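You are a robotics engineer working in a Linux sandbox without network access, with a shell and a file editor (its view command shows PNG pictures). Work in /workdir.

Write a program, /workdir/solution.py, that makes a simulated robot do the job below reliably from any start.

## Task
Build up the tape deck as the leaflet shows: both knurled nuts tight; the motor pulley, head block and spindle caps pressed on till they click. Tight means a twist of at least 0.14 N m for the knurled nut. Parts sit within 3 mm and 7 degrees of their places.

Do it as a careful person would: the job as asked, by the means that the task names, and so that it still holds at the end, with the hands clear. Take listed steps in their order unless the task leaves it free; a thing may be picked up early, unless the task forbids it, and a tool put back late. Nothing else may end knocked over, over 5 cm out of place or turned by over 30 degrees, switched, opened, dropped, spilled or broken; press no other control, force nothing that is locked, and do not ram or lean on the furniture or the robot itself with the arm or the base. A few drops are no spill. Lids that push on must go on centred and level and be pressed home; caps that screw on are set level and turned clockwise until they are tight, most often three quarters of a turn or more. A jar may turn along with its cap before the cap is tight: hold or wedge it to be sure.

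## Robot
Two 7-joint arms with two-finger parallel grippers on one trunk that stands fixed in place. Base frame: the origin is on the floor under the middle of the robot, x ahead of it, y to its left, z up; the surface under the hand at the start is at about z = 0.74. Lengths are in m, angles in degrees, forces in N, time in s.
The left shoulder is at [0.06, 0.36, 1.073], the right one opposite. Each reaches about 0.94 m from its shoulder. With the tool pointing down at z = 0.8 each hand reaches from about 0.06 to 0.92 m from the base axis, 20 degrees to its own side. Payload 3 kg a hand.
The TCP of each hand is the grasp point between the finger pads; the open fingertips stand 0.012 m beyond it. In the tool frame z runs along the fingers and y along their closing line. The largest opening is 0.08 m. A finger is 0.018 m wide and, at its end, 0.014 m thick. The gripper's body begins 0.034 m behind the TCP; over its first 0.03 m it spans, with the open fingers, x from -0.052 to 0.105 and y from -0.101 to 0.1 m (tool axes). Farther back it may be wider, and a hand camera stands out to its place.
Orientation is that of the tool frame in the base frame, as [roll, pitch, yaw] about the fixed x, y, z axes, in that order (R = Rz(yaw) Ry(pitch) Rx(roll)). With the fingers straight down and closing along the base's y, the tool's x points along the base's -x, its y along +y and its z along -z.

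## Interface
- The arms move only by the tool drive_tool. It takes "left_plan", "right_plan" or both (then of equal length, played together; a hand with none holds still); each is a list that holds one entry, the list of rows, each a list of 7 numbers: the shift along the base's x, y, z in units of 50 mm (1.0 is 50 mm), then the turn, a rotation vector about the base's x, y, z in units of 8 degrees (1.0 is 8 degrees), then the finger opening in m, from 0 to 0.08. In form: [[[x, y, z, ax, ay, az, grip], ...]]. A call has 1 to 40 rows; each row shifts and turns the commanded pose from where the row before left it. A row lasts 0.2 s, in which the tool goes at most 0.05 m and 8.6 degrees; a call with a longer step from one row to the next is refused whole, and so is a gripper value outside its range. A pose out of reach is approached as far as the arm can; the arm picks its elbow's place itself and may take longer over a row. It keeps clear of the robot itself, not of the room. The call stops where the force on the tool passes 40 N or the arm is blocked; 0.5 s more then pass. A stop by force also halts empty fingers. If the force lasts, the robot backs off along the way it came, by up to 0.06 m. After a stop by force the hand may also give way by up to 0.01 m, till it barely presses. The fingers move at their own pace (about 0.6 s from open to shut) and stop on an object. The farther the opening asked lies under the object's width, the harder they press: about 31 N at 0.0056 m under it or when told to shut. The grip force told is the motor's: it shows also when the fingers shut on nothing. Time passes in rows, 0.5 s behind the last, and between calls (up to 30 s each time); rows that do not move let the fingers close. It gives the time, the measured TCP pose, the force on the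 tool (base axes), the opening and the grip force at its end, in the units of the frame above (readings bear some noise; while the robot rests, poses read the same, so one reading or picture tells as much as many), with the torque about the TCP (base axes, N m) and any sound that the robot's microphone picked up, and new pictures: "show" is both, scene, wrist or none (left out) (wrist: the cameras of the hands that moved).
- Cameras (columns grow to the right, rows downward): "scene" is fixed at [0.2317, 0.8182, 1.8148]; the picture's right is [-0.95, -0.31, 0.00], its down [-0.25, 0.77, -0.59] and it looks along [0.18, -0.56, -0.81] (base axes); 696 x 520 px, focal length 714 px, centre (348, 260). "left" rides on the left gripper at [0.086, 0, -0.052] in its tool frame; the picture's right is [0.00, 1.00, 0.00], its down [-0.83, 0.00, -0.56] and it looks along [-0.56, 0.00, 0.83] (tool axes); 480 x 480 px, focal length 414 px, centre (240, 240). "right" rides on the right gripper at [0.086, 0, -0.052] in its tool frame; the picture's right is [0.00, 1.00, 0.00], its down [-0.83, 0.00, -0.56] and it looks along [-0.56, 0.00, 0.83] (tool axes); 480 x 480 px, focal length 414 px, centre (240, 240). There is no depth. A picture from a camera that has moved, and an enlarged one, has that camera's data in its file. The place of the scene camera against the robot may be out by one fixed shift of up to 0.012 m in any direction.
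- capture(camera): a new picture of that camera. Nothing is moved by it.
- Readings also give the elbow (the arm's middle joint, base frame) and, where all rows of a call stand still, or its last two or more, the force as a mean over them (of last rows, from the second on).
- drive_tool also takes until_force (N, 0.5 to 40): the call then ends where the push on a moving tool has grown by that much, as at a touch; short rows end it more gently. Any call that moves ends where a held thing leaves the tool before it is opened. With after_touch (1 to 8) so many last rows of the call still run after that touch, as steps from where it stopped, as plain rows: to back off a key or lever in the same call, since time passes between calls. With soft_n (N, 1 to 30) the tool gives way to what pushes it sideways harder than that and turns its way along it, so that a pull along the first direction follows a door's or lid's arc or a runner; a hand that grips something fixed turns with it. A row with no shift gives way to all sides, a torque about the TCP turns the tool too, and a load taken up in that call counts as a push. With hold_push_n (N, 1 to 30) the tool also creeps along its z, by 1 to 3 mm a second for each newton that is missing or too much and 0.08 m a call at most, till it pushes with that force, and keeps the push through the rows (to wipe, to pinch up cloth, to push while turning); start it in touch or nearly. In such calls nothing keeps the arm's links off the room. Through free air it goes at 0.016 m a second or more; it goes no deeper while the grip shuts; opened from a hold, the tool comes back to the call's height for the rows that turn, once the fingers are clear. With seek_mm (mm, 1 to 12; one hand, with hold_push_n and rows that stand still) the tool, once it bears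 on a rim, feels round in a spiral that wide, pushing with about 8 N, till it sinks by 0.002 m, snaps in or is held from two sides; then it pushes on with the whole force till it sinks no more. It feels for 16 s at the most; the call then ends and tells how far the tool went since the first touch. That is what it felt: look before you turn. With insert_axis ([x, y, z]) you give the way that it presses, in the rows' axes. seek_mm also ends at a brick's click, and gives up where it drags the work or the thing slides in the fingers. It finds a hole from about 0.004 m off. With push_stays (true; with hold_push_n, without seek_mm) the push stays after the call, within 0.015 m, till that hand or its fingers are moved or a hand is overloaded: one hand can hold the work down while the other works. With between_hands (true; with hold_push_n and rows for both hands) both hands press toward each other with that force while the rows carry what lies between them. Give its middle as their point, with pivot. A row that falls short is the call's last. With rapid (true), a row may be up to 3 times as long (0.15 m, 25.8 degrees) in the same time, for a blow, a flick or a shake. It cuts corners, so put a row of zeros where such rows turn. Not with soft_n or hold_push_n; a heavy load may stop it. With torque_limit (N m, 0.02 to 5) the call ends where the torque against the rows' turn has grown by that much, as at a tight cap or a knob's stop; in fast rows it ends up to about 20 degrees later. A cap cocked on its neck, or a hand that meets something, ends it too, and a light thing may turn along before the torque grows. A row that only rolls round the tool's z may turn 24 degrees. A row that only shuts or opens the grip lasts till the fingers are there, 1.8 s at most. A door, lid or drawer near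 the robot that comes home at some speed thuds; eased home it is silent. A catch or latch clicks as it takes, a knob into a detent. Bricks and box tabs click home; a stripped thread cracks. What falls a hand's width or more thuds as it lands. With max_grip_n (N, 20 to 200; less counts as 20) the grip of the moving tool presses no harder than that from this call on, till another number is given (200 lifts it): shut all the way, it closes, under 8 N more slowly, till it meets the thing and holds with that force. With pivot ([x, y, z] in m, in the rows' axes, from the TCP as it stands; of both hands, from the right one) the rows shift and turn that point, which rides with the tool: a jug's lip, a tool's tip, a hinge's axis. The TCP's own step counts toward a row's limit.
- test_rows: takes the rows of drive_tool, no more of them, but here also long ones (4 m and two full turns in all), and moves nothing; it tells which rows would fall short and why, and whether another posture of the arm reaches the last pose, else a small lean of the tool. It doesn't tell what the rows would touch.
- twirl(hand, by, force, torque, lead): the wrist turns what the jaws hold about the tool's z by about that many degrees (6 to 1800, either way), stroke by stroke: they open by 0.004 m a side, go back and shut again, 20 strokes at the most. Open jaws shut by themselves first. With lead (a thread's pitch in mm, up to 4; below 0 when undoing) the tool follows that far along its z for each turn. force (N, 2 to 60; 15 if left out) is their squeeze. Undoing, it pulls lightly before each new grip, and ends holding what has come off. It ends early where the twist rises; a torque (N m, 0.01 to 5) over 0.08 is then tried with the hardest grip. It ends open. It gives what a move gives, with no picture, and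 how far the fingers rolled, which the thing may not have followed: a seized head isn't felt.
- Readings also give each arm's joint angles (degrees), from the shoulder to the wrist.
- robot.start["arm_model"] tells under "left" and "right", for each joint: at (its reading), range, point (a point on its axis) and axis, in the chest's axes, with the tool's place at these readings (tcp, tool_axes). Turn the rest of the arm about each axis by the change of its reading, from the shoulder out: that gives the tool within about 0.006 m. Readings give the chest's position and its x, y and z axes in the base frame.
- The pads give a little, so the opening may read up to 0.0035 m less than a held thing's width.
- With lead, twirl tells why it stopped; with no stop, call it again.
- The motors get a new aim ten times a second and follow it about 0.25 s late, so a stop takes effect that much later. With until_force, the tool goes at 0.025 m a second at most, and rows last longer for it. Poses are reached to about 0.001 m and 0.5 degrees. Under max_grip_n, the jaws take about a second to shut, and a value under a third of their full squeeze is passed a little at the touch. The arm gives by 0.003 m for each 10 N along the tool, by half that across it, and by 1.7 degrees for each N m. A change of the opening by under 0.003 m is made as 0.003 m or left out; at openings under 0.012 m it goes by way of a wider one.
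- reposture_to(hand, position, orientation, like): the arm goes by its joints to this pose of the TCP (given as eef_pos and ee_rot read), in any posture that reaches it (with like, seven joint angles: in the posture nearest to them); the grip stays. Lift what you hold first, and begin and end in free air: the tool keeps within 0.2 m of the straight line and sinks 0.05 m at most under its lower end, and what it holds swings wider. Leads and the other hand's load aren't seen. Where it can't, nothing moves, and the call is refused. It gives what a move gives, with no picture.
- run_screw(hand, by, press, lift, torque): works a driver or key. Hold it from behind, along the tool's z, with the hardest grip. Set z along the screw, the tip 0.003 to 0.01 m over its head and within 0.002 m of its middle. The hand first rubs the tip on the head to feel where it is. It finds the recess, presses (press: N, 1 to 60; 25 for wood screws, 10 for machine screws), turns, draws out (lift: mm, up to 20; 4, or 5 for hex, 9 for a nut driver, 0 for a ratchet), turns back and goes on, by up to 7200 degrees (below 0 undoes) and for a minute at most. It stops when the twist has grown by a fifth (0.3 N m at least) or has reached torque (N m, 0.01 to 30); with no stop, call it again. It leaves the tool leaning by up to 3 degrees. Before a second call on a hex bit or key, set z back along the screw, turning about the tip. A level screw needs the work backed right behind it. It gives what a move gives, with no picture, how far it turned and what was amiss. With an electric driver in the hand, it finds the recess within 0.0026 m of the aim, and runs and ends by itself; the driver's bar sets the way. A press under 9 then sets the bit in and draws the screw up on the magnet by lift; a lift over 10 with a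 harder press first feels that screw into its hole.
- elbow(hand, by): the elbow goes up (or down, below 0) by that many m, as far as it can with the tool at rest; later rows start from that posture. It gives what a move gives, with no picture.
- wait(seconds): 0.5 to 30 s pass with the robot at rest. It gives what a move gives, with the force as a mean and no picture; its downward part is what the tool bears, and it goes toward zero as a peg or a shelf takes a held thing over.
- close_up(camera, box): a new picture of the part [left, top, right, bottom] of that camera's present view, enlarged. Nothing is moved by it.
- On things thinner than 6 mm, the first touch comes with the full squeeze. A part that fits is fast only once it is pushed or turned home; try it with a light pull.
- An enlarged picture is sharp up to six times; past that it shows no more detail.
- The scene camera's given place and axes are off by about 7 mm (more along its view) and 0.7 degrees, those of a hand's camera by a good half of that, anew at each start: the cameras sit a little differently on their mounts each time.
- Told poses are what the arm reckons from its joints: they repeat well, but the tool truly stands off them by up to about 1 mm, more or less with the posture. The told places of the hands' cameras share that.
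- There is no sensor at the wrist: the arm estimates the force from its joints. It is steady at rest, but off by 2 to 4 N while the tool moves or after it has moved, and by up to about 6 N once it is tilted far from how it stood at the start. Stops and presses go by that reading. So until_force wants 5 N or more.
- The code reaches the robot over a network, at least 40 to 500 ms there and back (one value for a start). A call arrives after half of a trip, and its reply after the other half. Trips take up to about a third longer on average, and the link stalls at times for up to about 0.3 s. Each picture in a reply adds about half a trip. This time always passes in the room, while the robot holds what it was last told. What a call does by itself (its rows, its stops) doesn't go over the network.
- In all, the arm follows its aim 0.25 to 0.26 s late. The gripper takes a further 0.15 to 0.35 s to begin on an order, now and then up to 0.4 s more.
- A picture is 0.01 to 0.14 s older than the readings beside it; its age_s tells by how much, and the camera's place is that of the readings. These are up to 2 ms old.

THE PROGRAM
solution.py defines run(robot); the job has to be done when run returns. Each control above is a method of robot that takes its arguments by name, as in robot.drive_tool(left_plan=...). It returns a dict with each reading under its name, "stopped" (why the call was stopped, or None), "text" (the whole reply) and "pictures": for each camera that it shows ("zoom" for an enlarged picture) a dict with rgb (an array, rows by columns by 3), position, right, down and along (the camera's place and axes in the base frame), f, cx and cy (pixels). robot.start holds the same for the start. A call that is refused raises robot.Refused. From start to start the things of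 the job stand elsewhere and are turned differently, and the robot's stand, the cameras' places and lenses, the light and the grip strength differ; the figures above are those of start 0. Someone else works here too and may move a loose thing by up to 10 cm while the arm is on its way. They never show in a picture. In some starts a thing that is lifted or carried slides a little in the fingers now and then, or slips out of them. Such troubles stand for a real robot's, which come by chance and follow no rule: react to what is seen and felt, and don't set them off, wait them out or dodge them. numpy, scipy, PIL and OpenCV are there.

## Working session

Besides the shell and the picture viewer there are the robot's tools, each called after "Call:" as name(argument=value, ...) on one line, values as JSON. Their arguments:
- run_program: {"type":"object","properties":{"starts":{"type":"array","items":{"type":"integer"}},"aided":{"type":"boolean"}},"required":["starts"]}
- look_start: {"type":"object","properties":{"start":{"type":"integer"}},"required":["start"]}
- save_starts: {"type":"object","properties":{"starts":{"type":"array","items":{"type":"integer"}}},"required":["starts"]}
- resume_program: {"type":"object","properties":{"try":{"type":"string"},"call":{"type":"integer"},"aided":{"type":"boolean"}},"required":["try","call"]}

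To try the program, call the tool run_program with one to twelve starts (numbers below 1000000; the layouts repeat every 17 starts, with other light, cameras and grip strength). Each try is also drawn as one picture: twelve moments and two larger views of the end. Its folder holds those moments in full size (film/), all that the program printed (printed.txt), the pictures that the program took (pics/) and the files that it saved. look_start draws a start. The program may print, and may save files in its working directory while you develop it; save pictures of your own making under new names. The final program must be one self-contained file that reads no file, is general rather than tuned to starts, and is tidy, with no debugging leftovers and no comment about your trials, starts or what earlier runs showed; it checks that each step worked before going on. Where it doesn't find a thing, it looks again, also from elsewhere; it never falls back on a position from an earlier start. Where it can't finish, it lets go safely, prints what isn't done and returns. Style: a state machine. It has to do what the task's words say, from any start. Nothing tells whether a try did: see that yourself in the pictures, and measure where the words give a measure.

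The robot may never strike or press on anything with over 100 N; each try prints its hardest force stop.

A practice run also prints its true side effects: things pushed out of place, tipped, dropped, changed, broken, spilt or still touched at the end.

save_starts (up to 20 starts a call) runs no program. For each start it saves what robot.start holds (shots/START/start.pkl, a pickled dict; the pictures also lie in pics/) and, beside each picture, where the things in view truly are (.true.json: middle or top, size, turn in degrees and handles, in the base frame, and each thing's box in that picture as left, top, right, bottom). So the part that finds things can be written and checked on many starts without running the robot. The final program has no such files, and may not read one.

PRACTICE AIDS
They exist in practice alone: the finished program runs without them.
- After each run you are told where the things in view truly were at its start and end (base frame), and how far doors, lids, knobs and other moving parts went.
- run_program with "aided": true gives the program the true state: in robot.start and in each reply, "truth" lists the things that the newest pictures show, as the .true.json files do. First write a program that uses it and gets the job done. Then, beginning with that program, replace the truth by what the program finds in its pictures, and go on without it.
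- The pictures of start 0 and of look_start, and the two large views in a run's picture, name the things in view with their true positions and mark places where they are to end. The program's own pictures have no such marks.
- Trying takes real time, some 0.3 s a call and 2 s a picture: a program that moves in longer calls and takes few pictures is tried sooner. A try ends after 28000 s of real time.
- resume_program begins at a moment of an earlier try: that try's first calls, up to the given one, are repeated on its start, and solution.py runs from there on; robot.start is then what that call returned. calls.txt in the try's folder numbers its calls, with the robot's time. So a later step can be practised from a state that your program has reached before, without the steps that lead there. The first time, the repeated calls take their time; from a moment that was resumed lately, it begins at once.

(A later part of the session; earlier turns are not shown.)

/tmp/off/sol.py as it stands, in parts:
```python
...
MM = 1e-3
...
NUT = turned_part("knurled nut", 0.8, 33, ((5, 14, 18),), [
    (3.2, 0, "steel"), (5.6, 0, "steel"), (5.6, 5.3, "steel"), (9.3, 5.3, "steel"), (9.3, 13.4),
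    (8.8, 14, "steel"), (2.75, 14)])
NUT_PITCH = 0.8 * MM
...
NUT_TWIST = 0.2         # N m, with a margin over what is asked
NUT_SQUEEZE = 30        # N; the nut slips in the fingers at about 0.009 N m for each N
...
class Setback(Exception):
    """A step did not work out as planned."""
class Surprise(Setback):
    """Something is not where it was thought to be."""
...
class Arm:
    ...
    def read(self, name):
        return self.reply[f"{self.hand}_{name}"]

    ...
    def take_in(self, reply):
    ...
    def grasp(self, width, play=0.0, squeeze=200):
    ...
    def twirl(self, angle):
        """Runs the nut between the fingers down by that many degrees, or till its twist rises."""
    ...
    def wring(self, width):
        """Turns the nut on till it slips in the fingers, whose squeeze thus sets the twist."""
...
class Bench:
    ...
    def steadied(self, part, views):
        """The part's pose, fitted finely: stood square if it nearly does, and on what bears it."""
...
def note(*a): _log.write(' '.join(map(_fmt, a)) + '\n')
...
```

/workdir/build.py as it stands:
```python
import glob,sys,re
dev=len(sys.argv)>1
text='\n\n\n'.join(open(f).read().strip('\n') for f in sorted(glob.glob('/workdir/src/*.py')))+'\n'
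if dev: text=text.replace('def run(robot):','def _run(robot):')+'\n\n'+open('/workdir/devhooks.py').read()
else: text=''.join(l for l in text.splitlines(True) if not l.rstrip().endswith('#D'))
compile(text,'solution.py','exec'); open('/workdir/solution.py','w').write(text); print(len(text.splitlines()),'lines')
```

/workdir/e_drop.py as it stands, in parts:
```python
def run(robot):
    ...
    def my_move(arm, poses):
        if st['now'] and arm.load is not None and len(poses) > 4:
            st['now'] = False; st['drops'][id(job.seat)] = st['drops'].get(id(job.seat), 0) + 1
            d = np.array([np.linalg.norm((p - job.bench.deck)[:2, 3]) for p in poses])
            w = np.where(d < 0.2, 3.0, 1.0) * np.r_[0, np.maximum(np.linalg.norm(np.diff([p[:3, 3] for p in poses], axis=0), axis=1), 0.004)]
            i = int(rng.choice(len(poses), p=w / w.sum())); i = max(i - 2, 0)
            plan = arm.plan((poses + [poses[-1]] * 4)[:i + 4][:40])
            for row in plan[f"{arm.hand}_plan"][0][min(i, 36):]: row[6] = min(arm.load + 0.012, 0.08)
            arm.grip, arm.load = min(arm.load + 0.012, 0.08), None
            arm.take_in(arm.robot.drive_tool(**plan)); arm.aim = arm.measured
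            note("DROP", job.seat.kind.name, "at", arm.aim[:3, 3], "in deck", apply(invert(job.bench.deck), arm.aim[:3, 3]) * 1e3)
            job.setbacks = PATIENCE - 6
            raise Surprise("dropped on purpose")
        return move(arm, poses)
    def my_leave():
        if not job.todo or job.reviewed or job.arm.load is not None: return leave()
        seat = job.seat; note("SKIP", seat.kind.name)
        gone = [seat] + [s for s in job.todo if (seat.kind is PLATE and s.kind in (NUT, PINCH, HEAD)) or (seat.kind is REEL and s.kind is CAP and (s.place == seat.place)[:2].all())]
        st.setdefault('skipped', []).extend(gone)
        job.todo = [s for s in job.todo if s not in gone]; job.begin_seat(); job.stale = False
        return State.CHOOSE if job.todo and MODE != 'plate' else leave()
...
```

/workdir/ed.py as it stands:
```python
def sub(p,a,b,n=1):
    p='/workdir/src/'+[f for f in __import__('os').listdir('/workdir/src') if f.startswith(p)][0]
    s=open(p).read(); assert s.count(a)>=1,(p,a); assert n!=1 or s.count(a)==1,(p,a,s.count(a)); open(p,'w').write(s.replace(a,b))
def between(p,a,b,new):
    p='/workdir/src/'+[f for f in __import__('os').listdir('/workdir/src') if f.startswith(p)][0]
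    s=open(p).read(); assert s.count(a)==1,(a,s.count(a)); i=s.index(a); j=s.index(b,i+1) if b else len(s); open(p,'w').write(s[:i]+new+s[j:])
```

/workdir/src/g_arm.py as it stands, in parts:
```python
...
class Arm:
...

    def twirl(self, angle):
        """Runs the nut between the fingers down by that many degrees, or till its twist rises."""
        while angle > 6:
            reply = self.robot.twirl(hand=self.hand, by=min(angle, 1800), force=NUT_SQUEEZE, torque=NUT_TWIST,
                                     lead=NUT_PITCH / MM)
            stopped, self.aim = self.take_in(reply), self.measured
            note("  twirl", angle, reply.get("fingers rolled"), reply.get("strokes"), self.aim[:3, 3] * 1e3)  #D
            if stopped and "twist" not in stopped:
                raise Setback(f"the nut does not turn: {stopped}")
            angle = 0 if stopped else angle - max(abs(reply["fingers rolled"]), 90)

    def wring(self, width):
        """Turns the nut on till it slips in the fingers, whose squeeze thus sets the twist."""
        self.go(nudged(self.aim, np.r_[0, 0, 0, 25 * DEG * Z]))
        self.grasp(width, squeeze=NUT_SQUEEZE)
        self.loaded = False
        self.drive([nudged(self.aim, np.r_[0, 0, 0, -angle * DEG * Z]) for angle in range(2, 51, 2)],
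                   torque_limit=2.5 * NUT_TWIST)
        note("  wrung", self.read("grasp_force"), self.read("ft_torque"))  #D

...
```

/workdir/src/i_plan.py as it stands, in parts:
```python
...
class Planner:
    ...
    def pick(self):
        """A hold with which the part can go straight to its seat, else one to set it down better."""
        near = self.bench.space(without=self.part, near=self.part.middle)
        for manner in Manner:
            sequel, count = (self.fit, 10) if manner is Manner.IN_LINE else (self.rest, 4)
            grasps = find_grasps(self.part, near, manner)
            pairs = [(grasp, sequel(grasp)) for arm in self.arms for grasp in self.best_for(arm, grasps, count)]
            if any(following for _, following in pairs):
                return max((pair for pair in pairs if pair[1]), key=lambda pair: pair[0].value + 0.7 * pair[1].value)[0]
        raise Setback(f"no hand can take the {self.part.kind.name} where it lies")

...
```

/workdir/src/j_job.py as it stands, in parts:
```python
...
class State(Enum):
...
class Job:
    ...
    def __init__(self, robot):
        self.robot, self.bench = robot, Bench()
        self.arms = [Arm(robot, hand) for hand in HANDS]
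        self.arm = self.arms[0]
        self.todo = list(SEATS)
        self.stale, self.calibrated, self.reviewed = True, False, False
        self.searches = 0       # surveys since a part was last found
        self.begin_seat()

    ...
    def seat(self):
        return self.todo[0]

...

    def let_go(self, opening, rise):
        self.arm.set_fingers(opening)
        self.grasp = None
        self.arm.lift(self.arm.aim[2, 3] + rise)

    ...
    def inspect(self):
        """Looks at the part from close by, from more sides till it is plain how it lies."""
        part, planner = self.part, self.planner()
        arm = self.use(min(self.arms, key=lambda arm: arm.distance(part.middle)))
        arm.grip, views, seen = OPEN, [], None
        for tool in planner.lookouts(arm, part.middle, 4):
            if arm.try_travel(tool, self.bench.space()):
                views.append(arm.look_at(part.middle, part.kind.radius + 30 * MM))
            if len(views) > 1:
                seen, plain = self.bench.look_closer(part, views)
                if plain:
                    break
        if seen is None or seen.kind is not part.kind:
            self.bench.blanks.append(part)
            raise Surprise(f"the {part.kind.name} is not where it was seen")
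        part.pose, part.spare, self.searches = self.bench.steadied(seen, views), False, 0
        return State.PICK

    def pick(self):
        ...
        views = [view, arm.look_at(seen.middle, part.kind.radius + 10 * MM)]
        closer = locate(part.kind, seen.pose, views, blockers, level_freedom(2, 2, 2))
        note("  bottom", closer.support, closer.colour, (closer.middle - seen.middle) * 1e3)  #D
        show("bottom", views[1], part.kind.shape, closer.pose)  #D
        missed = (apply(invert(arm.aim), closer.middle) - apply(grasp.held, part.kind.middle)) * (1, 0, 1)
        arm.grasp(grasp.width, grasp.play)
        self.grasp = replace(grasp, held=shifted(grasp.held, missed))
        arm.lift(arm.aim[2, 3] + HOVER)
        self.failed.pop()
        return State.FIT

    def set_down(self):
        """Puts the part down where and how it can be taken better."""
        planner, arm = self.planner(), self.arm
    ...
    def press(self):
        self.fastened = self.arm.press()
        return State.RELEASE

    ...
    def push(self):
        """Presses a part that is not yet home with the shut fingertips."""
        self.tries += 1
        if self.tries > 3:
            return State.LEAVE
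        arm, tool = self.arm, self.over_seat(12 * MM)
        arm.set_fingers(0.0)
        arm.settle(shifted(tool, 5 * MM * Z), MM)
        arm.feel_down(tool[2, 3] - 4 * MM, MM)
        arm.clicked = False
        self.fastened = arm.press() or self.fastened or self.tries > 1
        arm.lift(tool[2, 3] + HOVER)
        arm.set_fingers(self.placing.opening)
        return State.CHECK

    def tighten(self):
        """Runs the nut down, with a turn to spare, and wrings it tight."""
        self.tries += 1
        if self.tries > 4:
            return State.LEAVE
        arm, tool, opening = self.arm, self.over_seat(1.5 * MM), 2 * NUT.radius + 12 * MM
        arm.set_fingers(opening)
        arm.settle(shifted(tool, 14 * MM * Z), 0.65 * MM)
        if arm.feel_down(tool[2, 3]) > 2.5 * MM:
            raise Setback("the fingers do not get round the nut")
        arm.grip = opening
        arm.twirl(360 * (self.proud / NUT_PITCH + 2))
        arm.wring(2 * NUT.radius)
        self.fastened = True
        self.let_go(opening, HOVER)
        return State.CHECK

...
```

```bash
cd /workdir && cat src/b_shape.py src/d_fit.py
```

```text
# ---------------------------------------------------------------- shapes

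class Shape:
    """A rigid thing as its edges, its coloured skin and the solids that hide what lies behind.

    Shapes are put together from sizes in mm and answer in m.
    """

    def __init__(self, step):
        self.step = step
        self.edges = np.zeros((0, 14))   # point, tangent, two face normals, rounding, length
        self.walls = np.zeros((0, 7))    # axis point, radius, normal (outward, upward), length
        self.skin = np.zeros((0, 6))     # point, normal
        self.colours = np.zeros(0, "U8")
        self.tubes = np.zeros((0, 6))    # x, y, outer radius, inner radius, bottom, top
        self.boxes = np.zeros((0, 6))    # low corner, high corner

    def _add_edges(self, points, tangent, first, second, length, rounding=0.0):
        rows = np.zeros((len(points), 14))
        rows[:, 0:3], rows[:, 3:6] = np.asarray(points) * MM, tangent
        rows[:, 6:9], rows[:, 9:12] = first, second
        rows[:, 12], rows[:, 13] = rounding * MM, length * MM
        self.edges = np.vstack([self.edges, rows])

    def _add_skin(self, points, normals, colour):
        rows = np.zeros((len(points), 6))
        rows[:, :3], rows[:, 3:] = np.asarray(points) * MM, normals
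        self.skin = np.vstack([self.skin, rows])
        self.colours = np.r_[self.colours, [colour] * len(rows)]

    def _around(self, radius, step, least):
        angles = spread(0, 2 * np.pi, min(step / max(radius, 1e-6), 2 * np.pi / least))
        return np.c_[np.cos(angles), np.sin(angles), np.zeros(len(angles))]

    def ring(self, middle, radius, first=(0, 1), second=(0, 1), weight=1.0):
        """A level circular edge; the two face normals are given as (outward, upward)."""
        out = self._around(radius, self.step, 14)
        self._add_edges(np.array(middle) + radius * out, np.cross(Z, out),
                        first[0] * out + first[1] * Z, second[0] * out + second[1] * Z,
                        weight * 2 * np.pi * radius / len(out))
        return self

    def line(self, start, end, first, second, rounding=0.0, weight=1.0):
        """A straight edge between two faces; a rounded one is given by its core line."""
        start, end = np.array(start, float), np.array(end, float)
        length = np.linalg.norm(end - start)
        along = spread(0, 1, self.step / length)[:, None]
        self._add_edges(start + along * (end - start), unit(end - start), first, second,
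                        weight * length / len(along), rounding)
        return self

    def loop(self, corners, normal):
        """A closed figure drawn on a face."""
        for start, end in zip(corners, corners[1:] + corners[:1]):
            self.line(start, end, normal, normal)
        return self

    def patch(self, low, high, normal, colour):
        """A flat coloured rectangle."""
        axes = [spread(a, b, 2 * self.step) for a, b in zip(low, high)]
        self._add_skin(np.stack(np.meshgrid(*axes), -1).reshape(-1, 3), normal, colour)
        return self

    def lathe(self, profile, at=(0, 0, 0), bore=0.0):
        """A round body. Its profile, (radius, height, colour onward), runs out, up and back in."""
        at = np.array(at, float)
        corners = np.array([corner[:2] for corner in profile], float)
        sides = np.diff(corners, axis=0)
        lengths = np.linalg.norm(sides, axis=1)
        normals = np.c_[sides[:, 1], -sides[:, 0]] / lengths[:, None]
        for i, (radius, height) in enumerate(corners):
            before, after = max(i - 1, 0), min(i, len(sides) - 1)
            if radius > 0:
                crowded = min(lengths[before], lengths[after]) < 1.2
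                self.ring(at + height * Z, radius, normals[before], normals[after],
                          0.6 if crowded else 1.0)
        for i, (side, length, normal) in enumerate(zip(sides, lengths, normals)):
            if normal[0] > 0.3:
                spots = corners[i] + spread(0, 1, 0.7 * self.step / length)[:, None] * side
                rows = [(*(at + h * Z) * MM, r * MM, *normal, length / len(spots) * MM)
                        for r, h in spots]
                self.walls = np.vstack([self.walls, rows])
                tube = (at[0], at[1], corners[i:i + 2, 0].min() - 0.15, bore,
                        at[2] + corners[i, 1] + 0.02, at[2] + corners[i + 1, 1] - 0.02)
                self.tubes = np.vstack([self.tubes, np.array(tube) * MM])
            if len(profile[i]) > 2 and length > 1.2:
                for radius, height in corners[i] + spread(0, 1, 2 * self.step / length)[:, None] * side:
                    out = self._around(radius, 2 * self.step, 6)
                    self._add_skin(at + radius * out + height * Z,
                                   normal[0] * out + normal[1] * Z, profile[i][2])
        return self

    def prism(self, corners, bottom, top, upright_edges=True):
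        """The edges of an upright prism over anticlockwise corners."""
        corners = np.c_[np.array(corners, float), np.zeros(len(corners))]
        ends = np.roll(corners, -1, axis=0)
        normals = unit(np.cross(ends - corners, Z))
        for i, (start, end) in enumerate(zip(corners, ends)):
            self.line(start + top * Z, end + top * Z, normals[i], Z)
            if bottom < top:
                self.line(start + bottom * Z, end + bottom * Z, normals[i], -Z)
                if upright_edges:
                    self.line(start + bottom * Z, start + top * Z, normals[i - 1], normals[i])
        return self

    def block(self, low, high, rounding=0.0, colour=None):
        """A box with sharp or rounded edges."""
        low, high = np.array(low, float), np.array(high, float)
        core, axes = np.array([low + rounding, high - rounding]), np.eye(3)
        for a, b, c in ((0, 1, 2), (1, 2, 0), (2, 0, 1)):
            for i, j in ((0, 0), (0, 1), (1, 0), (1, 1)):
                start = core[i, b] * axes[b] + core[j, c] * axes[c]
                self.line(start + core[0, a] * axes[a], start + core[1, a] * axes[a],
                          (2 * i - 1) * axes[b], (2 * j - 1) * axes[c], rounding)
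            for side, face in ((-1, low), (1, high)) if colour else ():
                corners = core.copy()
                corners[:, a] = face[a]
                self.patch(corners[0], corners[1], side * axes[a], colour)
        return self.solid(low + 0.3 * rounding, high - 0.3 * rounding)

    def solid(self, low, high):
        """A box that only hides things."""
        self.boxes = np.vstack([self.boxes, np.r_[np.array(low) + 0.1, np.array(high) - 0.1] * MM])
        return self

    def joined(self, other, offset):
        """This shape with another one set on it."""
        shape, (x, y, z) = Shape(self.step), offset
        shape.edges = np.vstack([self.edges, other.edges + np.r_[offset, np.zeros(11)]])
        shape.walls = np.vstack([self.walls, other.walls + np.r_[offset, np.zeros(4)]])
        shape.tubes = np.vstack([self.tubes, other.tubes + (x, y, 0, 0, z, z)])
        shape.boxes = np.vstack([self.boxes, other.boxes + np.r_[offset, offset]])
        return shape

    @cached_property
    def hulls(self):
        """The corners of each solid."""
        around = self._around(1, 1, 20)
        return [np.array(list(product(*box.reshape(2, 3).T))) for box in self.boxes] + [
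            np.vstack([(x, y, z) + radius * around for z in (bottom, top)])
            for x, y, radius, _, bottom, top in self.tubes]

    def hides(self, points, eye):
        """Which of the points lie behind this shape, seen from the eye."""
        rays = eye - points
        rays = np.where(np.abs(rays) < 1e-9, 1e-9, rays)
        hidden = np.zeros(len(points), bool)
        if len(self.tubes):
            x, y, outer, inner, bottom, top = self.tubes.T
            ends = (bottom - points[:, 2:]) / rays[:, 2:], (top - points[:, 2:]) / rays[:, 2:]
            near, far = np.maximum(np.minimum(*ends), 0), np.minimum(np.maximum(*ends), 1)
            dx, dy, rx, ry = points[:, :1] - x, points[:, 1:2] - y, rays[:, :1], rays[:, 1:2]
            closest = np.minimum(np.maximum(-(dx * rx + dy * ry) / (rx * rx + ry * ry), near), far)
            at_closest, at_near, at_far = (np.hypot(dx + t * rx, dy + t * ry)
                                           for t in (closest, near, far))
            hidden |= ((near < far) & (at_closest < outer)
                       & (np.maximum(at_near, at_far) > inner)).any(1)
        if len(self.boxes):
            ends = [(corner - points[:, None]) / rays[:, None]
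                    for corner in (self.boxes[:, :3], self.boxes[:, 3:])]
            near, far = np.minimum(*ends).max(2), np.maximum(*ends).min(2)
            hidden |= (np.maximum(near, 0) < np.minimum(far, 1)).any(1)
        return hidden

    def outline(self, eye):
        """Points, tangents and lengths of the edges and silhouettes that the eye sees."""
        edges = self.edges
        sight = unit(eye - edges[:, :3])
        first, second = ((sight * edges[:, k:k + 3]).sum(1) > 0.03 for k in (6, 9))
        shown = np.where(edges[:, 12] > 0, first != second, first | second)
        edges, sight = edges[shown], sight[shown]
        outward = unit(np.cross(edges[:, 3:6], sight))
        outward *= np.sign((outward * (edges[:, 6:9] + edges[:, 9:12])).sum(1))[:, None]
        rows = [np.c_[edges[:, :3] + edges[:, 12:13] * outward, edges[:, 3:6], edges[:, 13]]]
        offset = eye - self.walls[:, :3]
        radius, out, up, length = self.walls[:, 3:].T
        cosine = (radius - up * offset[:, 2] / out) / np.maximum(np.hypot(*offset[:, :2].T), 1e-9)
        for side in (-1, 1):
            angle = np.arctan2(offset[:, 1], offset[:, 0]) + side * np.arccos(np.clip(cosine, -1, 1))
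            radial = np.c_[np.cos(angle), np.sin(angle), np.zeros(len(angle))]
            rows.append(np.c_[self.walls[:, :3] + radius[:, None] * radial,
                              out[:, None] * Z - up[:, None] * radial, length][np.abs(cosine) < 1])
        rows = np.vstack(rows)
        rows = rows[~self.hides(rows[:, :3], eye)]
        return rows[:, :3], rows[:, 3:6], rows[:, 6]

    def surface(self, eye):
        """Points and colours of the skin that faces the eye."""
        facing = (unit(eye - self.skin[:, :3]) * self.skin[:, 3:]).sum(1) > 0.25
        points, colours = self.skin[facing, :3], self.colours[facing]
        shown = ~self.hides(points, eye)
        return points[shown], colours[shown]


# ---------------------------------------------------------------- fitting shapes to pictures

EDGE_CONTRAST = 0.035
BLACK_LEVEL = 24
MOUNT_FREEDOM = np.r_[3 * MM, 3 * MM, 6 * MM, np.full(3, 0.5 * DEG)]


@dataclass(eq=False)
class Mount:
    """How a hand's camera truly sits, against where it is told to sit."""
    error: np.ndarray = field(default_factory=frame)


class View:
    """One picture, with the pose of its camera and of the fingers in front of it."""

    def __init__(self, picture, mount, opening):
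        self.rgb = np.ascontiguousarray(picture["rgb"])
        self.f, self.middle = picture["f"], np.array([picture["cx"], picture["cy"]]) - 0.5
        u, _, vt = np.linalg.svd(np.c_[picture["right"], picture["down"], picture["along"]])
        self.told = frame(u @ vt, picture["position"])
        self.mount, self.opening = mount, opening
        self._levels = {}

    @property
    def pose(self):
        return self.told @ self.mount.error

    @property
    def tool(self):
        return self.told @ invert(CAMERA)

    @property
    def eye(self):
        return self.pose[:3, 3]

    def taken_from(self, tool):
        """The same picture, had the tool stood there."""
        view = copy(self)
        view.told = tool @ CAMERA
        return view

    def project(self, points):
        """Pixels and depths of points in the base frame."""
        local = apply(invert(self.pose), points)
        depth = np.maximum(local[..., 2], 1e-3)
        return self.middle + self.f * local[..., :2] / depth[..., None], depth

    def inside(self, pixels, border=0.0):
        size = np.array(self.rgb.shape[1::-1]) - 1
        return ((pixels >= border) & (pixels <= size - border)).all(-1)

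    def finger_blockers(self):
        return [(FINGER_SHADE, pose) for pose in finger_poses(self.tool, self.opening)]

    def open_to(self, points, blockers=()):
        """Which points are hidden neither by the fingers nor by the blockers, (shape, pose)."""
        shown = np.ones(len(points), bool)
        for shape, pose in [*blockers, *self.finger_blockers()]:
            local = invert(pose)
            shown &= ~shape.hides(apply(local, points), apply(local, self.eye))
        return shown

    def mask(self, blockers, height):
        """255 for the pixels that the fingers and the blockers leave free above that height."""
        mask = np.full(self.rgb.shape[:2], 255, np.uint8)
        for shape, pose in [*blockers, *self.finger_blockers()]:
            for corners in (apply(pose, hull) for hull in shape.hulls):
                if corners[:, 2].max() > height:
                    pixels = self.project(corners)[0].clip(-2e4, 2e4)
                    cv2.fillConvexPoly(mask, cv2.convexHull(pixels.astype(np.int32)), 0)
        return mask

    def level(self, blur):
        """The picture, blurred by about so many pixels."""
        key = int(round(2 * np.log2(max(blur, 0.7))))
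        if key not in self._levels:
            self._levels[key] = cv2.GaussianBlur(self.rgb, (0, 0), 2 ** (key / 2))
        return self._levels[key]


def sample(image, pixels):
    return cv2.remap(image, pixels.astype(np.float32), None, cv2.INTER_LINEAR,
                     borderMode=cv2.BORDER_REPLICATE).astype(np.float32)


@dataclass
class Trace:
    """A shape's outline in one view."""
    points: np.ndarray      # in the base frame
    pixels: np.ndarray
    normals: np.ndarray     # across the outline, in the picture
    across: np.ndarray      # the same direction in the base frame
    lengths: np.ndarray     # of outline that each point stands for, in m
    scale: np.ndarray       # m per pixel


def trace(shape, pose, view, blockers=()):
    points, tangents, lengths = shape.outline(apply(invert(pose), view.eye))
    points, tangents = apply(pose, points), tangents @ pose[:3, :3].T
    pixels, depth = view.project(points)
    across = np.cross(tangents, unit(points - view.eye))
    foreshortening = np.linalg.norm(across, axis=1)
    keep = view.inside(pixels, 2) & (foreshortening > 0.15) & (depth > 0.02)
    keep[keep] = view.open_to(points[keep], blockers)
    across = unit(across[keep])
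    flat = across @ view.pose[:3, :2]
    size = np.linalg.norm(flat, axis=1)
    return Trace(points[keep], pixels[keep], flat / size[:, None], across,
                 (lengths * foreshortening)[keep], depth[keep] * size / view.f)


def edges_near(view, line, reach):
    """The three clearest picture edges across each point of a trace: offsets in m, strengths."""
    scale = float(np.median(line.scale))
    step = max(0.6, reach / scale / 9)
    count = max(4, int(np.ceil(reach / scale / step))) + 2
    steps = np.arange(-count, count + 1) * step
    image = view.level(0.8 * step)
    pixels = line.pixels[:, None] + steps[:, None] * line.normals[:, None]
    along = line.normals[:, None, ::-1] * (1, -1) * max(1.3 * step, min(4.0, 0.25 * MM / scale))
    before, middle, after = (sample(image, pixels + k * along) for k in (-1, 0, 1))
    profile = (before + middle + after) / 3
    rise, brightness = profile[:, 2:] - profile[:, :-2], profile[:, 2:-2] + BLACK_LEVEL
    slope = np.linalg.norm(rise, axis=2)
    left, centre, right = slope[:, :-2], slope[:, 1:-1], slope[:, 2:]
    contrast = np.linalg.norm(rise[:, 1:-1] / brightness, axis=2)
    sideways = np.linalg.norm((after - before)[:, 2:-2] / brightness, axis=2) * step / np.linalg.norm(along[0])
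    strength = contrast ** 2 / (contrast ** 2 + EDGE_CONTRAST ** 2 + 4 * sideways ** 2)
    strength *= (centre > left) & (centre >= right) & view.inside(pixels[:, 2:-2])
    offsets = steps[2:-2] + step * 0.5 * (right - left) / np.maximum(2 * centre - left - right, 1e-6)
    best = np.argsort(-strength * (1 + contrast), axis=1)[:, :3]
    strength = np.take_along_axis(strength, best, 1)
    offsets = np.take_along_axis(offsets, best, 1) * (strength > 0)
    return offsets * line.scale[:, None], strength


@dataclass
class Fit:
    pose: np.ndarray
    support: float          # share of the outline that lies on picture edges
    length: float           # of the outline in view, in m
    shifts: np.ndarray      # by which each view would have the thing elsewhere

    @property
    def evidence(self):
        return (self.support - 0.4) * self.length


def refine(shape, pose, views, reaches, freedom, blockers=(), slack=0.5 * MM, pivot=(0, 0, 0), mounts=()):
    """Draws a pose onto the picture edges, searching ever less far (reaches, in m).

    freedom is how far the pose may be off along and about each base axis, turning about
    the pivot; slack is how far the views may disagree with each other. The given camera mounts
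    are corrected as well.
    """
    to_shape = frame(None, -np.array(pivot))
    pose = start = pose @ invert(to_shape)
    count = len(views)
    shifts = np.zeros((count, 3))
    first_mount = 6 + 3 * count
    stiffness = np.diag(np.r_[np.asarray(freedom, float), np.full(3 * count, slack),
                              np.tile(MOUNT_FREEDOM, len(mounts))] ** -2.0)
    support = length = 0.0
    for reach in reaches:
        rows = []
        for i, view in enumerate(views):
            line = trace(shape, shifted(pose, shifts[i]) @ to_shape, view, blockers)
            if len(line.points) < 4:
                continue
            slopes = np.zeros((len(line.points), len(stiffness)))
            slopes[:, :3] = slopes[:, 6 + 3 * i:9 + 3 * i] = line.across
            slopes[:, 3:6] = np.cross(line.points - pose[:3, 3] - shifts[i], line.across)
            sight = line.points.mean(0) - view.eye
            size_doubt = sight * (0.15 * line.scale[0] + 0.03 * MM) / np.linalg.norm(line.points.std(0))
            stiffness[6 + 3 * i:9 + 3 * i, 6 + 3 * i:9 + 3 * i] = np.linalg.inv(
                slack ** 2 * np.eye(3) + np.outer(size_doubt, size_doubt))
            if view.mount in mounts:
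                column = first_mount + 6 * mounts.index(view.mount)
                slopes[:, column:column + 6] = -np.c_[
                    line.across @ view.told[:3, :3],
                    np.cross(line.points - view.eye, line.across) @ view.told[:3, :3]]
            rows.append((slopes, *edges_near(view, line, reach), line.lengths,
                         np.hypot(0.45 * line.scale, 0.1 * MM)))
        if not rows:
            return Fit(pose @ to_shape, 0.0, 0.0, shifts)
        slopes, offsets, strength, lengths, noise = (np.concatenate(part) for part in zip(*rows))
        so_far = np.concatenate([twist_between(start, pose), shifts.ravel(),
                                 *(twist_between(frame(), mount.error) for mount in mounts)])
        step = np.zeros(len(so_far))
        for width in reach * np.geomspace(0.6, 0.15, 6):
            blur = np.maximum(noise, width)[:, None]
            match = strength * np.exp(-0.5 * ((offsets - (slopes @ step)[:, None]) / blur) ** 2)
            match /= match.sum(1, keepdims=True) + 0.15
            weights = match.sum(1) * lengths / (4 * MM) / blur[:, 0] ** 2
            aims = (match * offsets).sum(1) / np.maximum(match.sum(1), 1e-9)
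            step = np.linalg.solve(slopes.T @ (weights[:, None] * slopes) + stiffness,
                                   slopes.T @ (weights * aims) - stiffness @ so_far)
        pose, shifts = nudged(pose, step[:6]), shifts + step[6:first_mount].reshape(-1, 3)
        for mount, twist in zip(mounts, step[first_mount:].reshape(-1, 6)):
            mount.error = nudged(mount.error, twist)
        misses = (offsets - (slopes @ step)[:, None]) / (2 * noise[:, None])
        length = float(lengths.sum())
        support = float((strength * np.exp(-0.5 * misses ** 2)).max(1) @ lengths) / length
    return Fit(pose @ to_shape, support, length, shifts)
```

```bash
cd /workdir && cat src/e_search.py; cat ed.py; ls runs | tail -30
```

```text
# ---------------------------------------------------------------- searching pictures

DIRECTIONS = 12
ROUGH_FREEDOM = np.r_[np.full(3, 4 * MM), np.full(3, 12 * DEG)]


class Grid:
    """Square cells over a piece of a level plane."""

    def __init__(self, low, high, cell):
        self.low, self.cell = np.array(low[:2], float), cell
        self.size = tuple(np.round((np.array(high[:2]) - self.low) / cell).astype(int) + 1)

    def index(self, points):
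        return np.rint((np.asarray(points)[..., :2] - self.low) / self.cell).astype(int)

    def place(self, index):
        return self.low + np.asarray(index) * self.cell

    def points(self, height):
        x, y = (low + self.cell * np.arange(count) for low, count in zip(self.low, self.size))
        return np.stack(np.broadcast_arrays(x[:, None], y[None, :], height), -1)


def laid_flat(view, grid, height, blockers=()):
    """The view's logarithm laid on a level plane, and which cells it shows."""
    pixels, depth = view.project(grid.points(height))
    blur = 0.5 * grid.cell * view.f / float(np.median(depth))
    return (np.log(sample(view.level(blur), pixels) + BLACK_LEVEL),
            (sample(view.mask(blockers, height), pixels) > 250) & view.inside(pixels, 1))


def edge_maps(flat, contrast, tolerance):
    """For each direction, how clear an edge across it lies within tolerance cells of each cell."""
    dx, dy = (cv2.Sobel(flat, cv2.CV_32F, k, 1 - k, scale=0.25) for k in (0, 1))
    xx, xy, yy = (dx * dx).sum(2), (dx * dy).sum(2), (dy * dy).sum(2)
    power = xx + yy
    cosine, sine = (xx - yy) / (power + 1e-9), 2 * xy / (power + 1e-9)
    strength = power / (power + contrast ** 2)
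    maps = []
    for angle in np.arange(DIRECTIONS) * 2 * np.pi / DIRECTIONS:
        agreement = np.maximum(cosine * np.cos(angle) + sine * np.sin(angle), 0).astype(np.float32)
        maps.append(cv2.dilate(strength * agreement ** 3, np.ones((2 * tolerance + 1,) * 2)))
    return np.array(maps)


def direction_of(tangents):
    """The number of the edge map for each of these level tangents."""
    across = np.arctan2(tangents[..., 0], -tangents[..., 1])
    return np.rint(across / np.pi * DIRECTIONS).astype(int) % DIRECTIONS


def peaks(values, count, apart):
    """The cells of the highest local peaks."""
    values = values.astype(np.float32)
    cells = np.argwhere(values >= cv2.dilate(values, np.ones((2 * apart + 1,) * 2)))
    return [tuple(cell) for cell in cells[np.argsort(-values[tuple(cells.T)])[:count]]]


def find_figures(views, area, height, strokes, yaws, count):
    """The likeliest poses of a level figure of strokes, (start, end, weight), at that height."""
    points, tangents, weights = (np.array(column) for column in zip(*(
        (start + s * (end - start), end - start, weight) for start, end, weight in strokes
        for s in spread(0, 1, 15 * MM / np.linalg.norm(end - start)))))
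    size = np.linalg.norm(points, axis=1).max()
    grid = Grid(area[0] - size, area[1] + size, 3 * MM)
    maps = np.zeros((DIRECTIONS, *grid.size), np.float32)
    for view in views:
        flat, shown = laid_flat(view, grid, height)
        maps = np.maximum(maps, edge_maps(flat, 0.15, 1) * shown)
    maps -= maps.mean(0)
    border = int(size / grid.cell)
    rows, columns = np.array(grid.size) - 2 * border - 2
    best, best_yaw = np.full((rows, columns), -np.inf), np.zeros((rows, columns))
    for yaw in yaws:
        rotation = turn(yaw * Z)
        cells = np.rint((points @ rotation.T)[:, :2] / grid.cell).astype(int) + border + 1
        score = sum(weight * maps[k, i:i + rows, j:j + columns] for weight, k, (i, j)
                    in zip(weights.astype(np.float32), direction_of(tangents @ rotation.T), cells))
        best_yaw[score > best] = yaw
        best = np.maximum(best, score)
    return [frame(turn(best_yaw[cell] * Z), (*grid.place(np.add(cell, border + 1)), height))
            for cell in peaks(best, count, 8)]


def find_rectangles(views, area, top, half_sides, count):
    """The likeliest poses of a thing with a rectangular top; each also turned half round."""
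    corners = np.array([(1, 1, 0), (-1, 1, 0), (-1, -1, 0), (1, -1, 0)]) * (*half_sides, 0) * MM
    strokes = [(start, end, 1) for start, end in zip(corners, np.roll(corners, 1, 0))]
    return [pose @ frame(turn(yaw * Z)) for pose in find_figures(
        views, area, top, strokes, np.arange(-90, 90, 1.5) * DEG, count) for yaw in (0, np.pi)]


def colour_fit(rgb, ranges):
    """How well these picture values lie within the ranges of a colour, from 0 to 1."""
    red, green, blue = np.moveaxis(np.log(rgb + 12), -1, 0)
    values = np.stack([red - green, green - blue, rgb.mean(-1)], -1)
    outside = np.maximum(np.maximum(ranges[..., 0] - values, values - ranges[..., 1]), 0)
    return np.exp(-0.5 * ((outside / (0.06, 0.08, 22)) ** 2).sum(-1))


def colour_share(shape, poses, views, blockers):
    """How much of a shape's skin has its colours in these views, each with its own pose."""
    fits = []
    for pose, view in zip(poses, views):
        points, colours = shape.surface(apply(invert(pose), view.eye))
        points = apply(pose, points)
        pixels = view.project(points)[0]
        shown = view.inside(pixels) & view.open_to(points, blockers)
        if shown.any():
            ranges = np.array([COLOURS[colour] for colour in colours[shown]])
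            fits.extend(colour_fit(sample(view.level(1), pixels[None, shown])[0], ranges))
    return float(np.mean(fits)) if fits else 0.0


def coloured_lumps(views, grid, heights, colour, blockers, count):
    """The largest clouds of points in space that nearly all views show in this colour."""
    votes = []
    for height in heights:
        flats = [laid_flat(view, grid, height, blockers) for view in views]
        votes.append(sum(colour_fit(np.exp(flat) - BLACK_LEVEL, np.array(COLOURS[colour])) * shown
                         for flat, shown in flats) / (sum(shown for _, shown in flats) + 0.3))
    labels, _ = ndimage.label(np.array(votes) > 0.8)
    points, sizes = np.array([grid.points(height) for height in heights]), np.bincount(labels.ravel())[1:]
    return [points[labels == i + 1] for i in np.argsort(-sizes)[:count] if sizes[i] > 100]


def busy_spots(views, grid, height, blockers, count):
    """Places on a level plane where edges of several directions meet."""
    total, seen = np.zeros(grid.size, np.float32), np.zeros(grid.size, np.float32)
    for view in views:
        flat, shown = laid_flat(view, grid, height, blockers)
        shown = cv2.erode(shown.astype(np.uint8), np.ones((5, 5)))
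        dx, dy = (cv2.Sobel(flat, cv2.CV_32F, k, 1 - k, scale=0.25) for k in (0, 1))
        xx, xy, yy = (dx * dx).sum(2), (dx * dy).sum(2), (dy * dy).sum(2)
        xx, xy, yy = (cv2.GaussianBlur(shown * part / (xx + yy + 0.2 ** 2), (0, 0), 6 * MM / grid.cell)
                      for part in (xx, xy, yy))
        total += shown * (xx + yy - np.hypot(xx - yy, 2 * xy))
        seen += shown
    busy = cv2.GaussianBlur(total / np.maximum(seen, 1), (0, 0), 2)
    return [grid.place(cell) for cell in peaks(busy, count, int(9 * MM / grid.cell)) if busy[cell] > 0.04]


@cache
def attitudes(kind):
    """The ways that a kind may lie: rotations, and how high its middle then is."""
    def turned(tips, count):
        return [turn(yaw * Z) @ turn(np.array(tip) * DEG)
                for tip in tips for yaw in np.arange(count) * 2 * np.pi / count]

    if not kind.round:
        rotations = turned([0 * X, 90 * X, -90 * X, 180 * X, 90 * Y, -90 * Y], 24) + turned(
            [27 * X, -27 * X, 27 * Y, -27 * Y], 18)
    elif kind.reversible:
        rotations = turned([0 * X], 1) + turned([35 * X, 60 * X], 10) + turned([90 * X], 24)[:12]
    else:
        rotations = (turned([0 * X, 180 * X], 1) + turned([28 * X, 58 * X, 120 * X, 148 * X], 12)
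                     + turned([90 * X], 24))
    rotations = np.array(rotations)
    return rotations, -((kind.points - kind.middle) @ rotations[:, 2].T).min(0)


@cache
def aspect(kind, polar, azimuth):
    """A fixed number of outline and skin points, about the middle, as seen from that way (degrees)."""
    eye = kind.middle + 0.3 * turn(azimuth * DEG * Z) @ turn(polar * DEG * Y) @ Z
    points, tangents, lengths = kind.shape.outline(eye)
    lengths = lengths * np.linalg.norm(np.cross(tangents, unit(eye - points)), axis=1)
    chosen = np.searchsorted(np.cumsum(lengths), spread(0, lengths.sum(), lengths.sum() / 48))
    skin, colours = kind.shape.surface(eye)
    some = np.linspace(0, len(skin) - 1, 16).astype(int)
    names = list(COLOURS)
    return (np.r_[points[chosen], skin[some]] - kind.middle, tangents[chosen],
            [names.index(colour) for colour in colours[some]], lengths.sum())


def worth(support, colour):
    """What a mm of outline counts for, when so much of edges and colours agrees."""
    return support * (0.35 + 0.65 * colour) - 0.27


class Patch:
    """The views of the surroundings of a spot, laid flat, to try parts in all attitudes there."""

    def __init__(self, views, spot, radius, ground, blockers):
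        self.spot, self.ground, self.level = np.array(spot[:2]), ground, ground + 10 * MM
        self.grid = Grid(self.spot - radius - 65 * MM, self.spot + radius + 65 * MM, MM)
        self.reach = int(radius / MM)
        self.views, self.windows = views, []
        ranges = np.array(list(COLOURS.values()), np.float32)[:, None, None]
        for view in views:
            flat, shown = laid_flat(view, self.grid, self.level, blockers)
            colours = colour_fit(np.exp(flat[::2, ::2]) - BLACK_LEVEL, ranges).repeat(2, 1).repeat(2, 2)
            maps = np.r_[np.where(shown, edge_maps(flat, 0.14, 1), 0.35),
                         np.where(shown, colours[:, :flat.shape[0], :flat.shape[1]], 0.6)]
            self.windows.append(np.lib.stride_tricks.sliding_window_view(
                (255 * maps).astype(np.uint8), (2 * self.reach + 1,) * 2, (1, 2)))

    def guesses(self, kind, count):
        """The best (worth, pose) for a kind of part, each in another attitude."""
        rotations, heights = attitudes(kind)
        middles = np.c_[np.tile(self.spot, (len(heights), 1)), self.ground + heights]
        total = 0.0
        for view, windows in zip(self.views, self.windows):
            sight = np.einsum("hji,hj->hi", rotations, unit(view.eye - middles))
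            polar = np.rint(np.arccos(sight[:, 2].clip(-1, 1)) / (10 * DEG)).astype(int) * 10
            azimuth = np.arctan2(sight[:, 1], sight[:, 0])
            spin = Rotation.from_rotvec((azimuth * kind.round)[:, None] * Z).as_matrix()
            azimuth = np.rint(azimuth / (20 * DEG)).astype(int) * 20 * (not kind.round)
            points, tangents, colours, lengths = (
                np.array(column) for column in zip(*map(partial(aspect, kind), polar, azimuth)))
            to_base = (rotations @ spin).transpose(0, 2, 1)
            rays, tangents = points @ to_base + middles[:, None] - view.eye, tangents @ to_base
            rays = rays / rays[..., 2:]
            tangents = tangents - rays[:, :tangents.shape[1]] * tangents[..., 2:]
            cells = self.grid.index(view.eye + rays * (self.level - view.eye[2])) - self.reach
            cells = cells.clip(0, windows.shape[1] - 1)
            found = windows[np.c_[direction_of(tangents), DIRECTIONS + colours], cells[..., 0], cells[..., 1]]
            support, colour = (part.sum(1, dtype=np.uint16) / np.float32(255 * part.shape[1])
                               for part in np.split(found, [tangents.shape[1]], 1))
            total = total + worth(support, colour) * np.sqrt(lengths)[:, None, None]
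        best = total.reshape(len(total), -1).max(1) / len(self.views)
        guesses = []
        for i in np.argsort(-best)[:count]:
            offset = (np.array(np.unravel_index(total[i].argmax(), total[i].shape)) - self.reach) * MM
            guesses.append((best[i], frame(rotations[i], middles[i] + (*offset, 0) - rotations[i] @ kind.middle)))
        return guesses


@dataclass(eq=False)
class Sighting:
    kind: Kind
    pose: np.ndarray
    support: float = 0.0
    colour: float = 0.0
    length: float = 0.0     # of its outline in one view
    spare: bool = False     # it is faint, or better sightings make up the number of such parts

    @property
    def middle(self):
        return apply(self.pose, self.kind.middle)

    @property
    def worth(self):
        return worth(self.support, self.colour) * np.sqrt(self.length)

    @property
    def sure(self):
        """Whether a close view bears it out."""
        return self.support > 0.47 and self.colour > 0.4

    @property
    def tilt(self):
        return float(self.kind.tilt(self.pose[2, 2]))

    def covers(self, spot):
        return np.linalg.norm(self.middle[:2] - spot[:2]) < self.kind.radius + 4 * MM

    def is_like(self, other):
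        """Whether both are of one kind in about one attitude."""
        turned = self.pose[:3, :3].T @ other.pose[:3, :3]
        return self.kind is other.kind and (self.kind.tilt(turned[2, 2]) if self.kind.round
                                            else np.linalg.norm(turn_vector(turned))) < 20 * DEG

    def overlaps(self, other):
        return ((self.kind is PLATE) == (other.kind is PLATE) and
                np.linalg.norm(self.middle - other.middle) < 0.6 * (self.kind.radius + other.kind.radius))


def examine(kind, pose, views, blockers, freedom, reaches=(3, 2, 1.3, 0.9), slack=0.6 * MM):
    """Fits a part to the views, turning it about its middle, and judges the result."""
    fit = refine(kind.shape, pose, views, np.array(reaches) * MM, freedom, blockers,
                 slack=slack, pivot=kind.middle)
    colour = colour_share(kind.shape, [shifted(fit.pose, shift) for shift in fit.shifts], views, blockers)
    return Sighting(kind, fit.pose, fit.support, colour, fit.length / len(views))


def locate(kind, pose, views, blockers, freedom):
    """Where views from one posture of the arm have a part that is near this pose."""
    reaches = (8, 5, 3.5, 2.5, 1.5, 1, 0.7, 0.5)
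    return max((examine(kind, pose, views, blockers, freedom, reaches[first:], 0.08 * MM) for first in (4, 2, 0)),
               key=lambda seen: seen.support)


def views_of(place, views, blockers, count):
    """The nearest views that show the place and what is close around it."""
    around = place + 9 * MM * np.r_[np.eye(3), -np.eye(3)[:2]]
    shown = [(view.inside(view.project(around)[0], 4) & view.open_to(around, blockers)).mean() for view in views]
    order = sorted(range(len(views)), key=lambda i: (-shown[i], np.linalg.norm(views[i].eye - place)))
    return [views[i] for i in order[:count] if shown[i] >= max(0.4, max(shown) - 0.3)]


def recognise(kinds, views, spot, radius, ground, blockers, tries):
    """Sightings of these kinds around a spot, the best first."""
    views = views_of(np.r_[spot[:2], ground + 8 * MM], views, blockers, 3)
    if not views:
        return []
    patch = Patch(views, spot, radius, ground, blockers)
    guesses = sorted(((score, kind, pose) for kind in kinds for score, pose in patch.guesses(kind, tries[1])),
                     key=lambda guess: -guess[0])
    sightings = [examine(kind, pose, views, blockers, ROUGH_FREEDOM)
                 for score, kind, pose in guesses[:tries[0]] if score > 0.02]
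    return sorted(sightings, key=lambda sighting: -sighting.worth)


def sub(p,a,b,n=1):
    p='/workdir/src/'+[f for f in __import__('os').listdir('/workdir/src') if f.startswith(p)][0]
    s=open(p).read(); assert s.count(a)>=1,(p,a); assert n!=1 or s.count(a)==1,(p,a,s.count(a)); open(p,'w').write(s.replace(a,b))
def between(p,a,b,new):
    p='/workdir/src/'+[f for f in __import__('os').listdir('/workdir/src') if f.startswith(p)][0]
    s=open(p).read(); assert s.count(a)==1,(a,s.count(a)); i=s.index(a); j=s.index(b,i+1) if b else len(s); open(p,'w').write(s[:i]+new+s[j:])
023_start65
023_start67
024_start61
025_start61
026_start69
026_start70
026_start71
026_start73
026_start74
026_start77
026_start78
026_start80
026_start83
026_start84
027_start69
027_start70
027_start73
027_start74
027_start77
027_start78
027_start83
027_start84
028_start85
028_start87
028_start89
028_start91
028_start93
028_start95
028_start97
028_start99
```

```bash
cd /workdir && python - <<'E'
from ed import *
between('g_','    def twirl(self, angle):','    def wring(self','''    def twirl(self, angle):
        """Runs the nut between the fingers down by up to that many degrees. Tells whether it got tight."""
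        while angle > 6:
            reply = self.robot.twirl(hand=self.hand, by=min(angle, 1800), force=NUT_SQUEEZE, torque=NUT_TWIST,
                                     lead=NUT_PITCH / MM)
            stopped, self.aim = self.take_in(reply), self.measured
            note("  twirl", angle, reply.get("fingers rolled"), reply.get("strokes"), self.aim[:3, 3] * 1e3)  #D
            if stopped and "twist" not in stopped:
                raise Setback(f"the nut does not turn: {stopped}")
            if stopped:
                return True
            angle -= max(abs(reply["fingers rolled"]), 90)
        return False

''')
sub('j_','''        arm.twirl(360 * (self.proud / NUT_PITCH + 2))
        arm.wring(2 * NUT.radius)
        self.fastened = True
''','''        tight = arm.twirl(360 * (self.proud / NUT_PITCH + 2))
        arm.wring(2 * NUT.radius)
        self.confirm(tight, "its twist was not felt to rise")
''')
sub('j_','''        self.fastened = arm.press() or self.fastened or self.tries > 1
''','''        self.confirm(arm.press() or not self.seat.clicks, "no click was heard")
''')
sub('j_','''    def let_go(self, opening, rise):''','''    def confirm(self, felt, doubt):
        """Takes the part as fastened once that was felt or, telling the doubt, after three goes at it."""
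        if not (felt or self.fastened) and self.tries >= 3:
            print(f"The {self.seat.kind.name} goes no further, but {doubt}.")
        self.fastened |= felt or self.tries >= 3

    def let_go(self, opening, rise):''')
sub('j_','''        part.pose, part.spare, self.searches = self.bench.steadied(seen, views), False, 0
''','''        part.pose, part.spare = self.bench.steadied(seen, views), False
''')
sub('j_','''        self.failed.pop()
        return State.FIT

    def set_down''','''        self.failed.pop()
        self.searches = 0
        return State.FIT

    def set_down''')
sub('j_','surveys since a part was last found','surveys since a part was last taken')
sub('i_','raise Setback(f"no hand can take','raise Surprise(f"no hand can take')
E
grep -n "tries" src/j_job.py; cat u5.py; for d in runs/02[368]_*; do grep -l "twirl" $d/log.txt >/dev/null; done; grep -c "twist at the wrist rose" runs/02[368]_*/log.txt | grep -v ":2"
```

```text
62:        self.failed, self.setbacks, self.moves, self.tries = [], 0, 0, 0
134:        if not (felt or self.fastened) and self.tries >= 3:
136:        self.fastened |= felt or self.tries >= 3
310:        self.tries += 1
311:        if self.tries > 3:
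325:        self.tries += 1
326:        if self.tries > 4:
import sys,glob,re,collections
for d in sorted(glob.glob('/workdir/runs/%s*'%sys.argv[1])):
    L=[l.rstrip() for l in open(d+'/log.txt')]
    st=collections.Counter(l.split()[0] for l in L if l[:1].isupper() and ' t=' in l)
    t=[l for l in L if l[:1].isupper() and ' t=' in l][-1].split()[1]
    cpu=[l for l in L if l.startswith('    call')][-1]
    print(d.split('/')[-1],t,cpu.strip(),{k:st[k] for k in ('SURVEY','PICK','SET_DOWN','FIT','PUSH','TIGHTEN','REVIEW') }, 'clicks',sum(('snap' in l or 'click' in l) and 'reply' in l for l in L), open(d+'/printed.txt').read().strip().splitlines()[-1][:70])
    cur=''
    for l in L:
        if l[:1].isupper() and ' t=' in l: cur=' '.join(l.split()[:4])
        f=l.split()
        if l.startswith('TROUBLE'): print('     ',cur,l[:150])
        if l.startswith('  check'):
            v=[float(x) for x in re.findall(r'-?\d+\.?\d*(?:e-?\d+)?',l)]
            if v[0]<0.55 or v[1]<0.4 or (v[4]>1.7 and 'knurled' not in cur) or v[4]<-1.7: print('     ',cur,l)
        if l.startswith('  reply') and ('thud' in l or 'crack' in l or '40 N' in l): print('     ',cur,l[:200])
        if l.startswith(('  hover','  bottom','  held')) and (float(f[1])<0.5 or float(f[2])<0.25): print('     ',cur,l[:110])
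runs/023_start55/log.txt:1
runs/023_start61/log.txt:0
runs/026_start74/log.txt:0
runs/028_start85/log.txt:0
runs/028_start91/log.txt:0
runs/028_start95/log.txt:0
```

```bash
cd /workdir && python - <<'E'
from ed import *
sub('j_','''        if not (felt or self.fastened) and self.tries >= 3:
            print(f"The {self.seat.kind.name} goes no further, but {doubt}.")
        self.fastened |= felt or self.tries >= 3
''','''        self.fastened = felt or self.tries >= 3
        if self.fastened and not felt:
            print(f"The {self.seat.kind.name} goes no further, but {doubt}.")
''')
sub('j_','arm.press() or not self.seat.clicks,','arm.press() or self.fastened or not self.seat.clicks,')
E
grep -v "^    " runs/023_start55/log.txt | grep -A14 "^TIGHTEN" | cut -c1-220; grep -h -B1 "  twirl" runs/026_start7[01]/log.txt | cut -c1-250
```

```text
TIGHTEN t=457 knurled nut left [ 19  16  21 131 -11  33   8]
  settle [-0.243 -0.261 -0.086] [-0.061 -0.059 -0.02 ]
  twirl 3114 1130 7 [456.716   8.058 820.273]
  twirl 1984 900 6 [456.116   7.958 818.073]
  reply left the twist at the wrist rose to the torque asked for None [455.816   8.758 818.173] 0.029
  twirl 1084 254 7 [455.816   8.758 818.173]
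  grasped 0.0182 24.2
  wrung 24 (-0.32 0.19 0.01)
CHECK t=652 knurled nut left [ 22  18  18 132 -12  30   0]
  deck 0.7685 0.5847 [-0.251 -0.306 -0.001 -6.922]
  check 0.7404 0.9222 [-0.049  0.3    0.099] 1.208
CHOOSE t=652 knurled nut left [ 22  18  18 132 -12  30   0]
INSPECT t=652 knurled nut left [ 22  18  18 132 -12  30   0]
  closer 2 ((0.7701 0.822)) ((knurle 0 138) (guide  27 25) (guide  6 20) (knurle 146 -4))
  fine [596.604 297.359 760.177] [ 0.001 -0.008  1.   ] low 12.5
--
TIGHTEN t=694 knurled nut left [ 20  27   7 112  -5  40   4]
  settle [ 0.131  0.352 -0.647] [ 0.214 -0.018  0.024]
  twirl 2952 1120 7 [612.71   79.175 820.115]
  twirl 1832 900 6 [612.81   78.875 817.515]
  twirl 931.8 699 9 [612.71   78.875 818.915]
  twirl 232.8 233 3 [612.71   79.075 819.715]
  grasped 0.0178 23.7
  wrung 24.4 (-0.17 0.14 -0.02)
CHECK t=930 knurled nut left [  5  31  22 111 -17  41 -57]
  deck 0.736 1.002 [-0.771  0.474  0.078 -5.474]
  check 0.8145 0.9124 [0.18  0.306 0.14 ] 0.7353
CHOOSE t=930 pinch roller left [  5  31  22 111 -17  41 -57]
INSPECT t=930 pinch roller left [  5  31  22 111 -17  41 -57]
  closer 2 ((0.8693 0.8998)) ((pinch  0 205) (pinch  20 83) (knurle 148 34) (pinch  20 26))
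  fine [661.412 335.183 760.39 ] [-0.001  0.002  1.   ] low 10.73
  settle [ 0.071  0.246 -0.19 ] [-0.015 -0.009 -0.001]
  twirl 2727 1020 7 [616.319  46.51  822.001]
  twirl 1707 900 6 [616.219  46.81  820.401]
  reply right the twist at the wrist rose to the torque asked for None [615.819  46.31  820.301] 0.029
  twirl 807.1 261 4 [615.819  46.31  820.301]
--
  settle [ 0.338 -0.039  0.238] [-0.015  0.13  -0.037]
  twirl 3160 1120 7 [604.203 218.361 821.88 ]
  twirl 2040 900 6 [603.403 218.961 819.28 ]
  reply left the twist at the wrist rose to the torque asked for None [603.403 218.961 818.18 ] 0.029
  twirl 1140 136 3 [603.403 218.961 818.18 ]
--
  settle [-0.567  0.007 -0.166] [ 0.23  -0.009  0.008]
  twirl 3356 1130 7 [533.949 -23.791 821.186]
  twirl 2226 900 6 [534.149 -23.791 819.386]
  reply left the twist at the wrist rose to the torque asked for None [533.849 -23.491 818.786] 0.0289
  twirl 1326 163 3 [533.849 -23.491 818.786]
--
  settle [0.422 0.147 0.043] [-0.241  0.37   0.011]
  twirl 2985 1100 7 [691.187 -94.016 823.2  ]
  twirl 1885 900 6 [691.087 -94.216 821.8  ]
  reply left the twist at the wrist rose to the torque asked for None [691.587 -94.016 821.3  ] 0.0289
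  twirl 985.4 135 3 [691.587 -94.016 821.3  ]
```

```bash
cd /workdir && python build.py dev && python - <<'E'
import re
s=open('/workdir/e_drop.py').read()
s=s.replace("arm.load is not None and len","arm.loaded and len").replace("row[6] = min(arm.load + 0.012, 0.08)","row[6] = min(job.grasp.width + 0.012, 0.08)").replace("arm.grip, arm.load = min(arm.load + 0.012, 0.08), None","arm.grip, arm.loaded = min(job.grasp.width + 0.012, 0.08), False").replace("job.arm.load is not None","job.arm.loaded")
open('/workdir/e_drop.py','w').write(s)
E
grep -n "load" e_drop.py
```

```text
2482 lines
25:        if st['now'] and arm.loaded and len(poses) > 4:
32:            arm.grip, arm.loaded = min(job.grasp.width + 0.012, 0.08), False
39:        if not job.todo or job.reviewed or job.arm.loaded: return leave()
```

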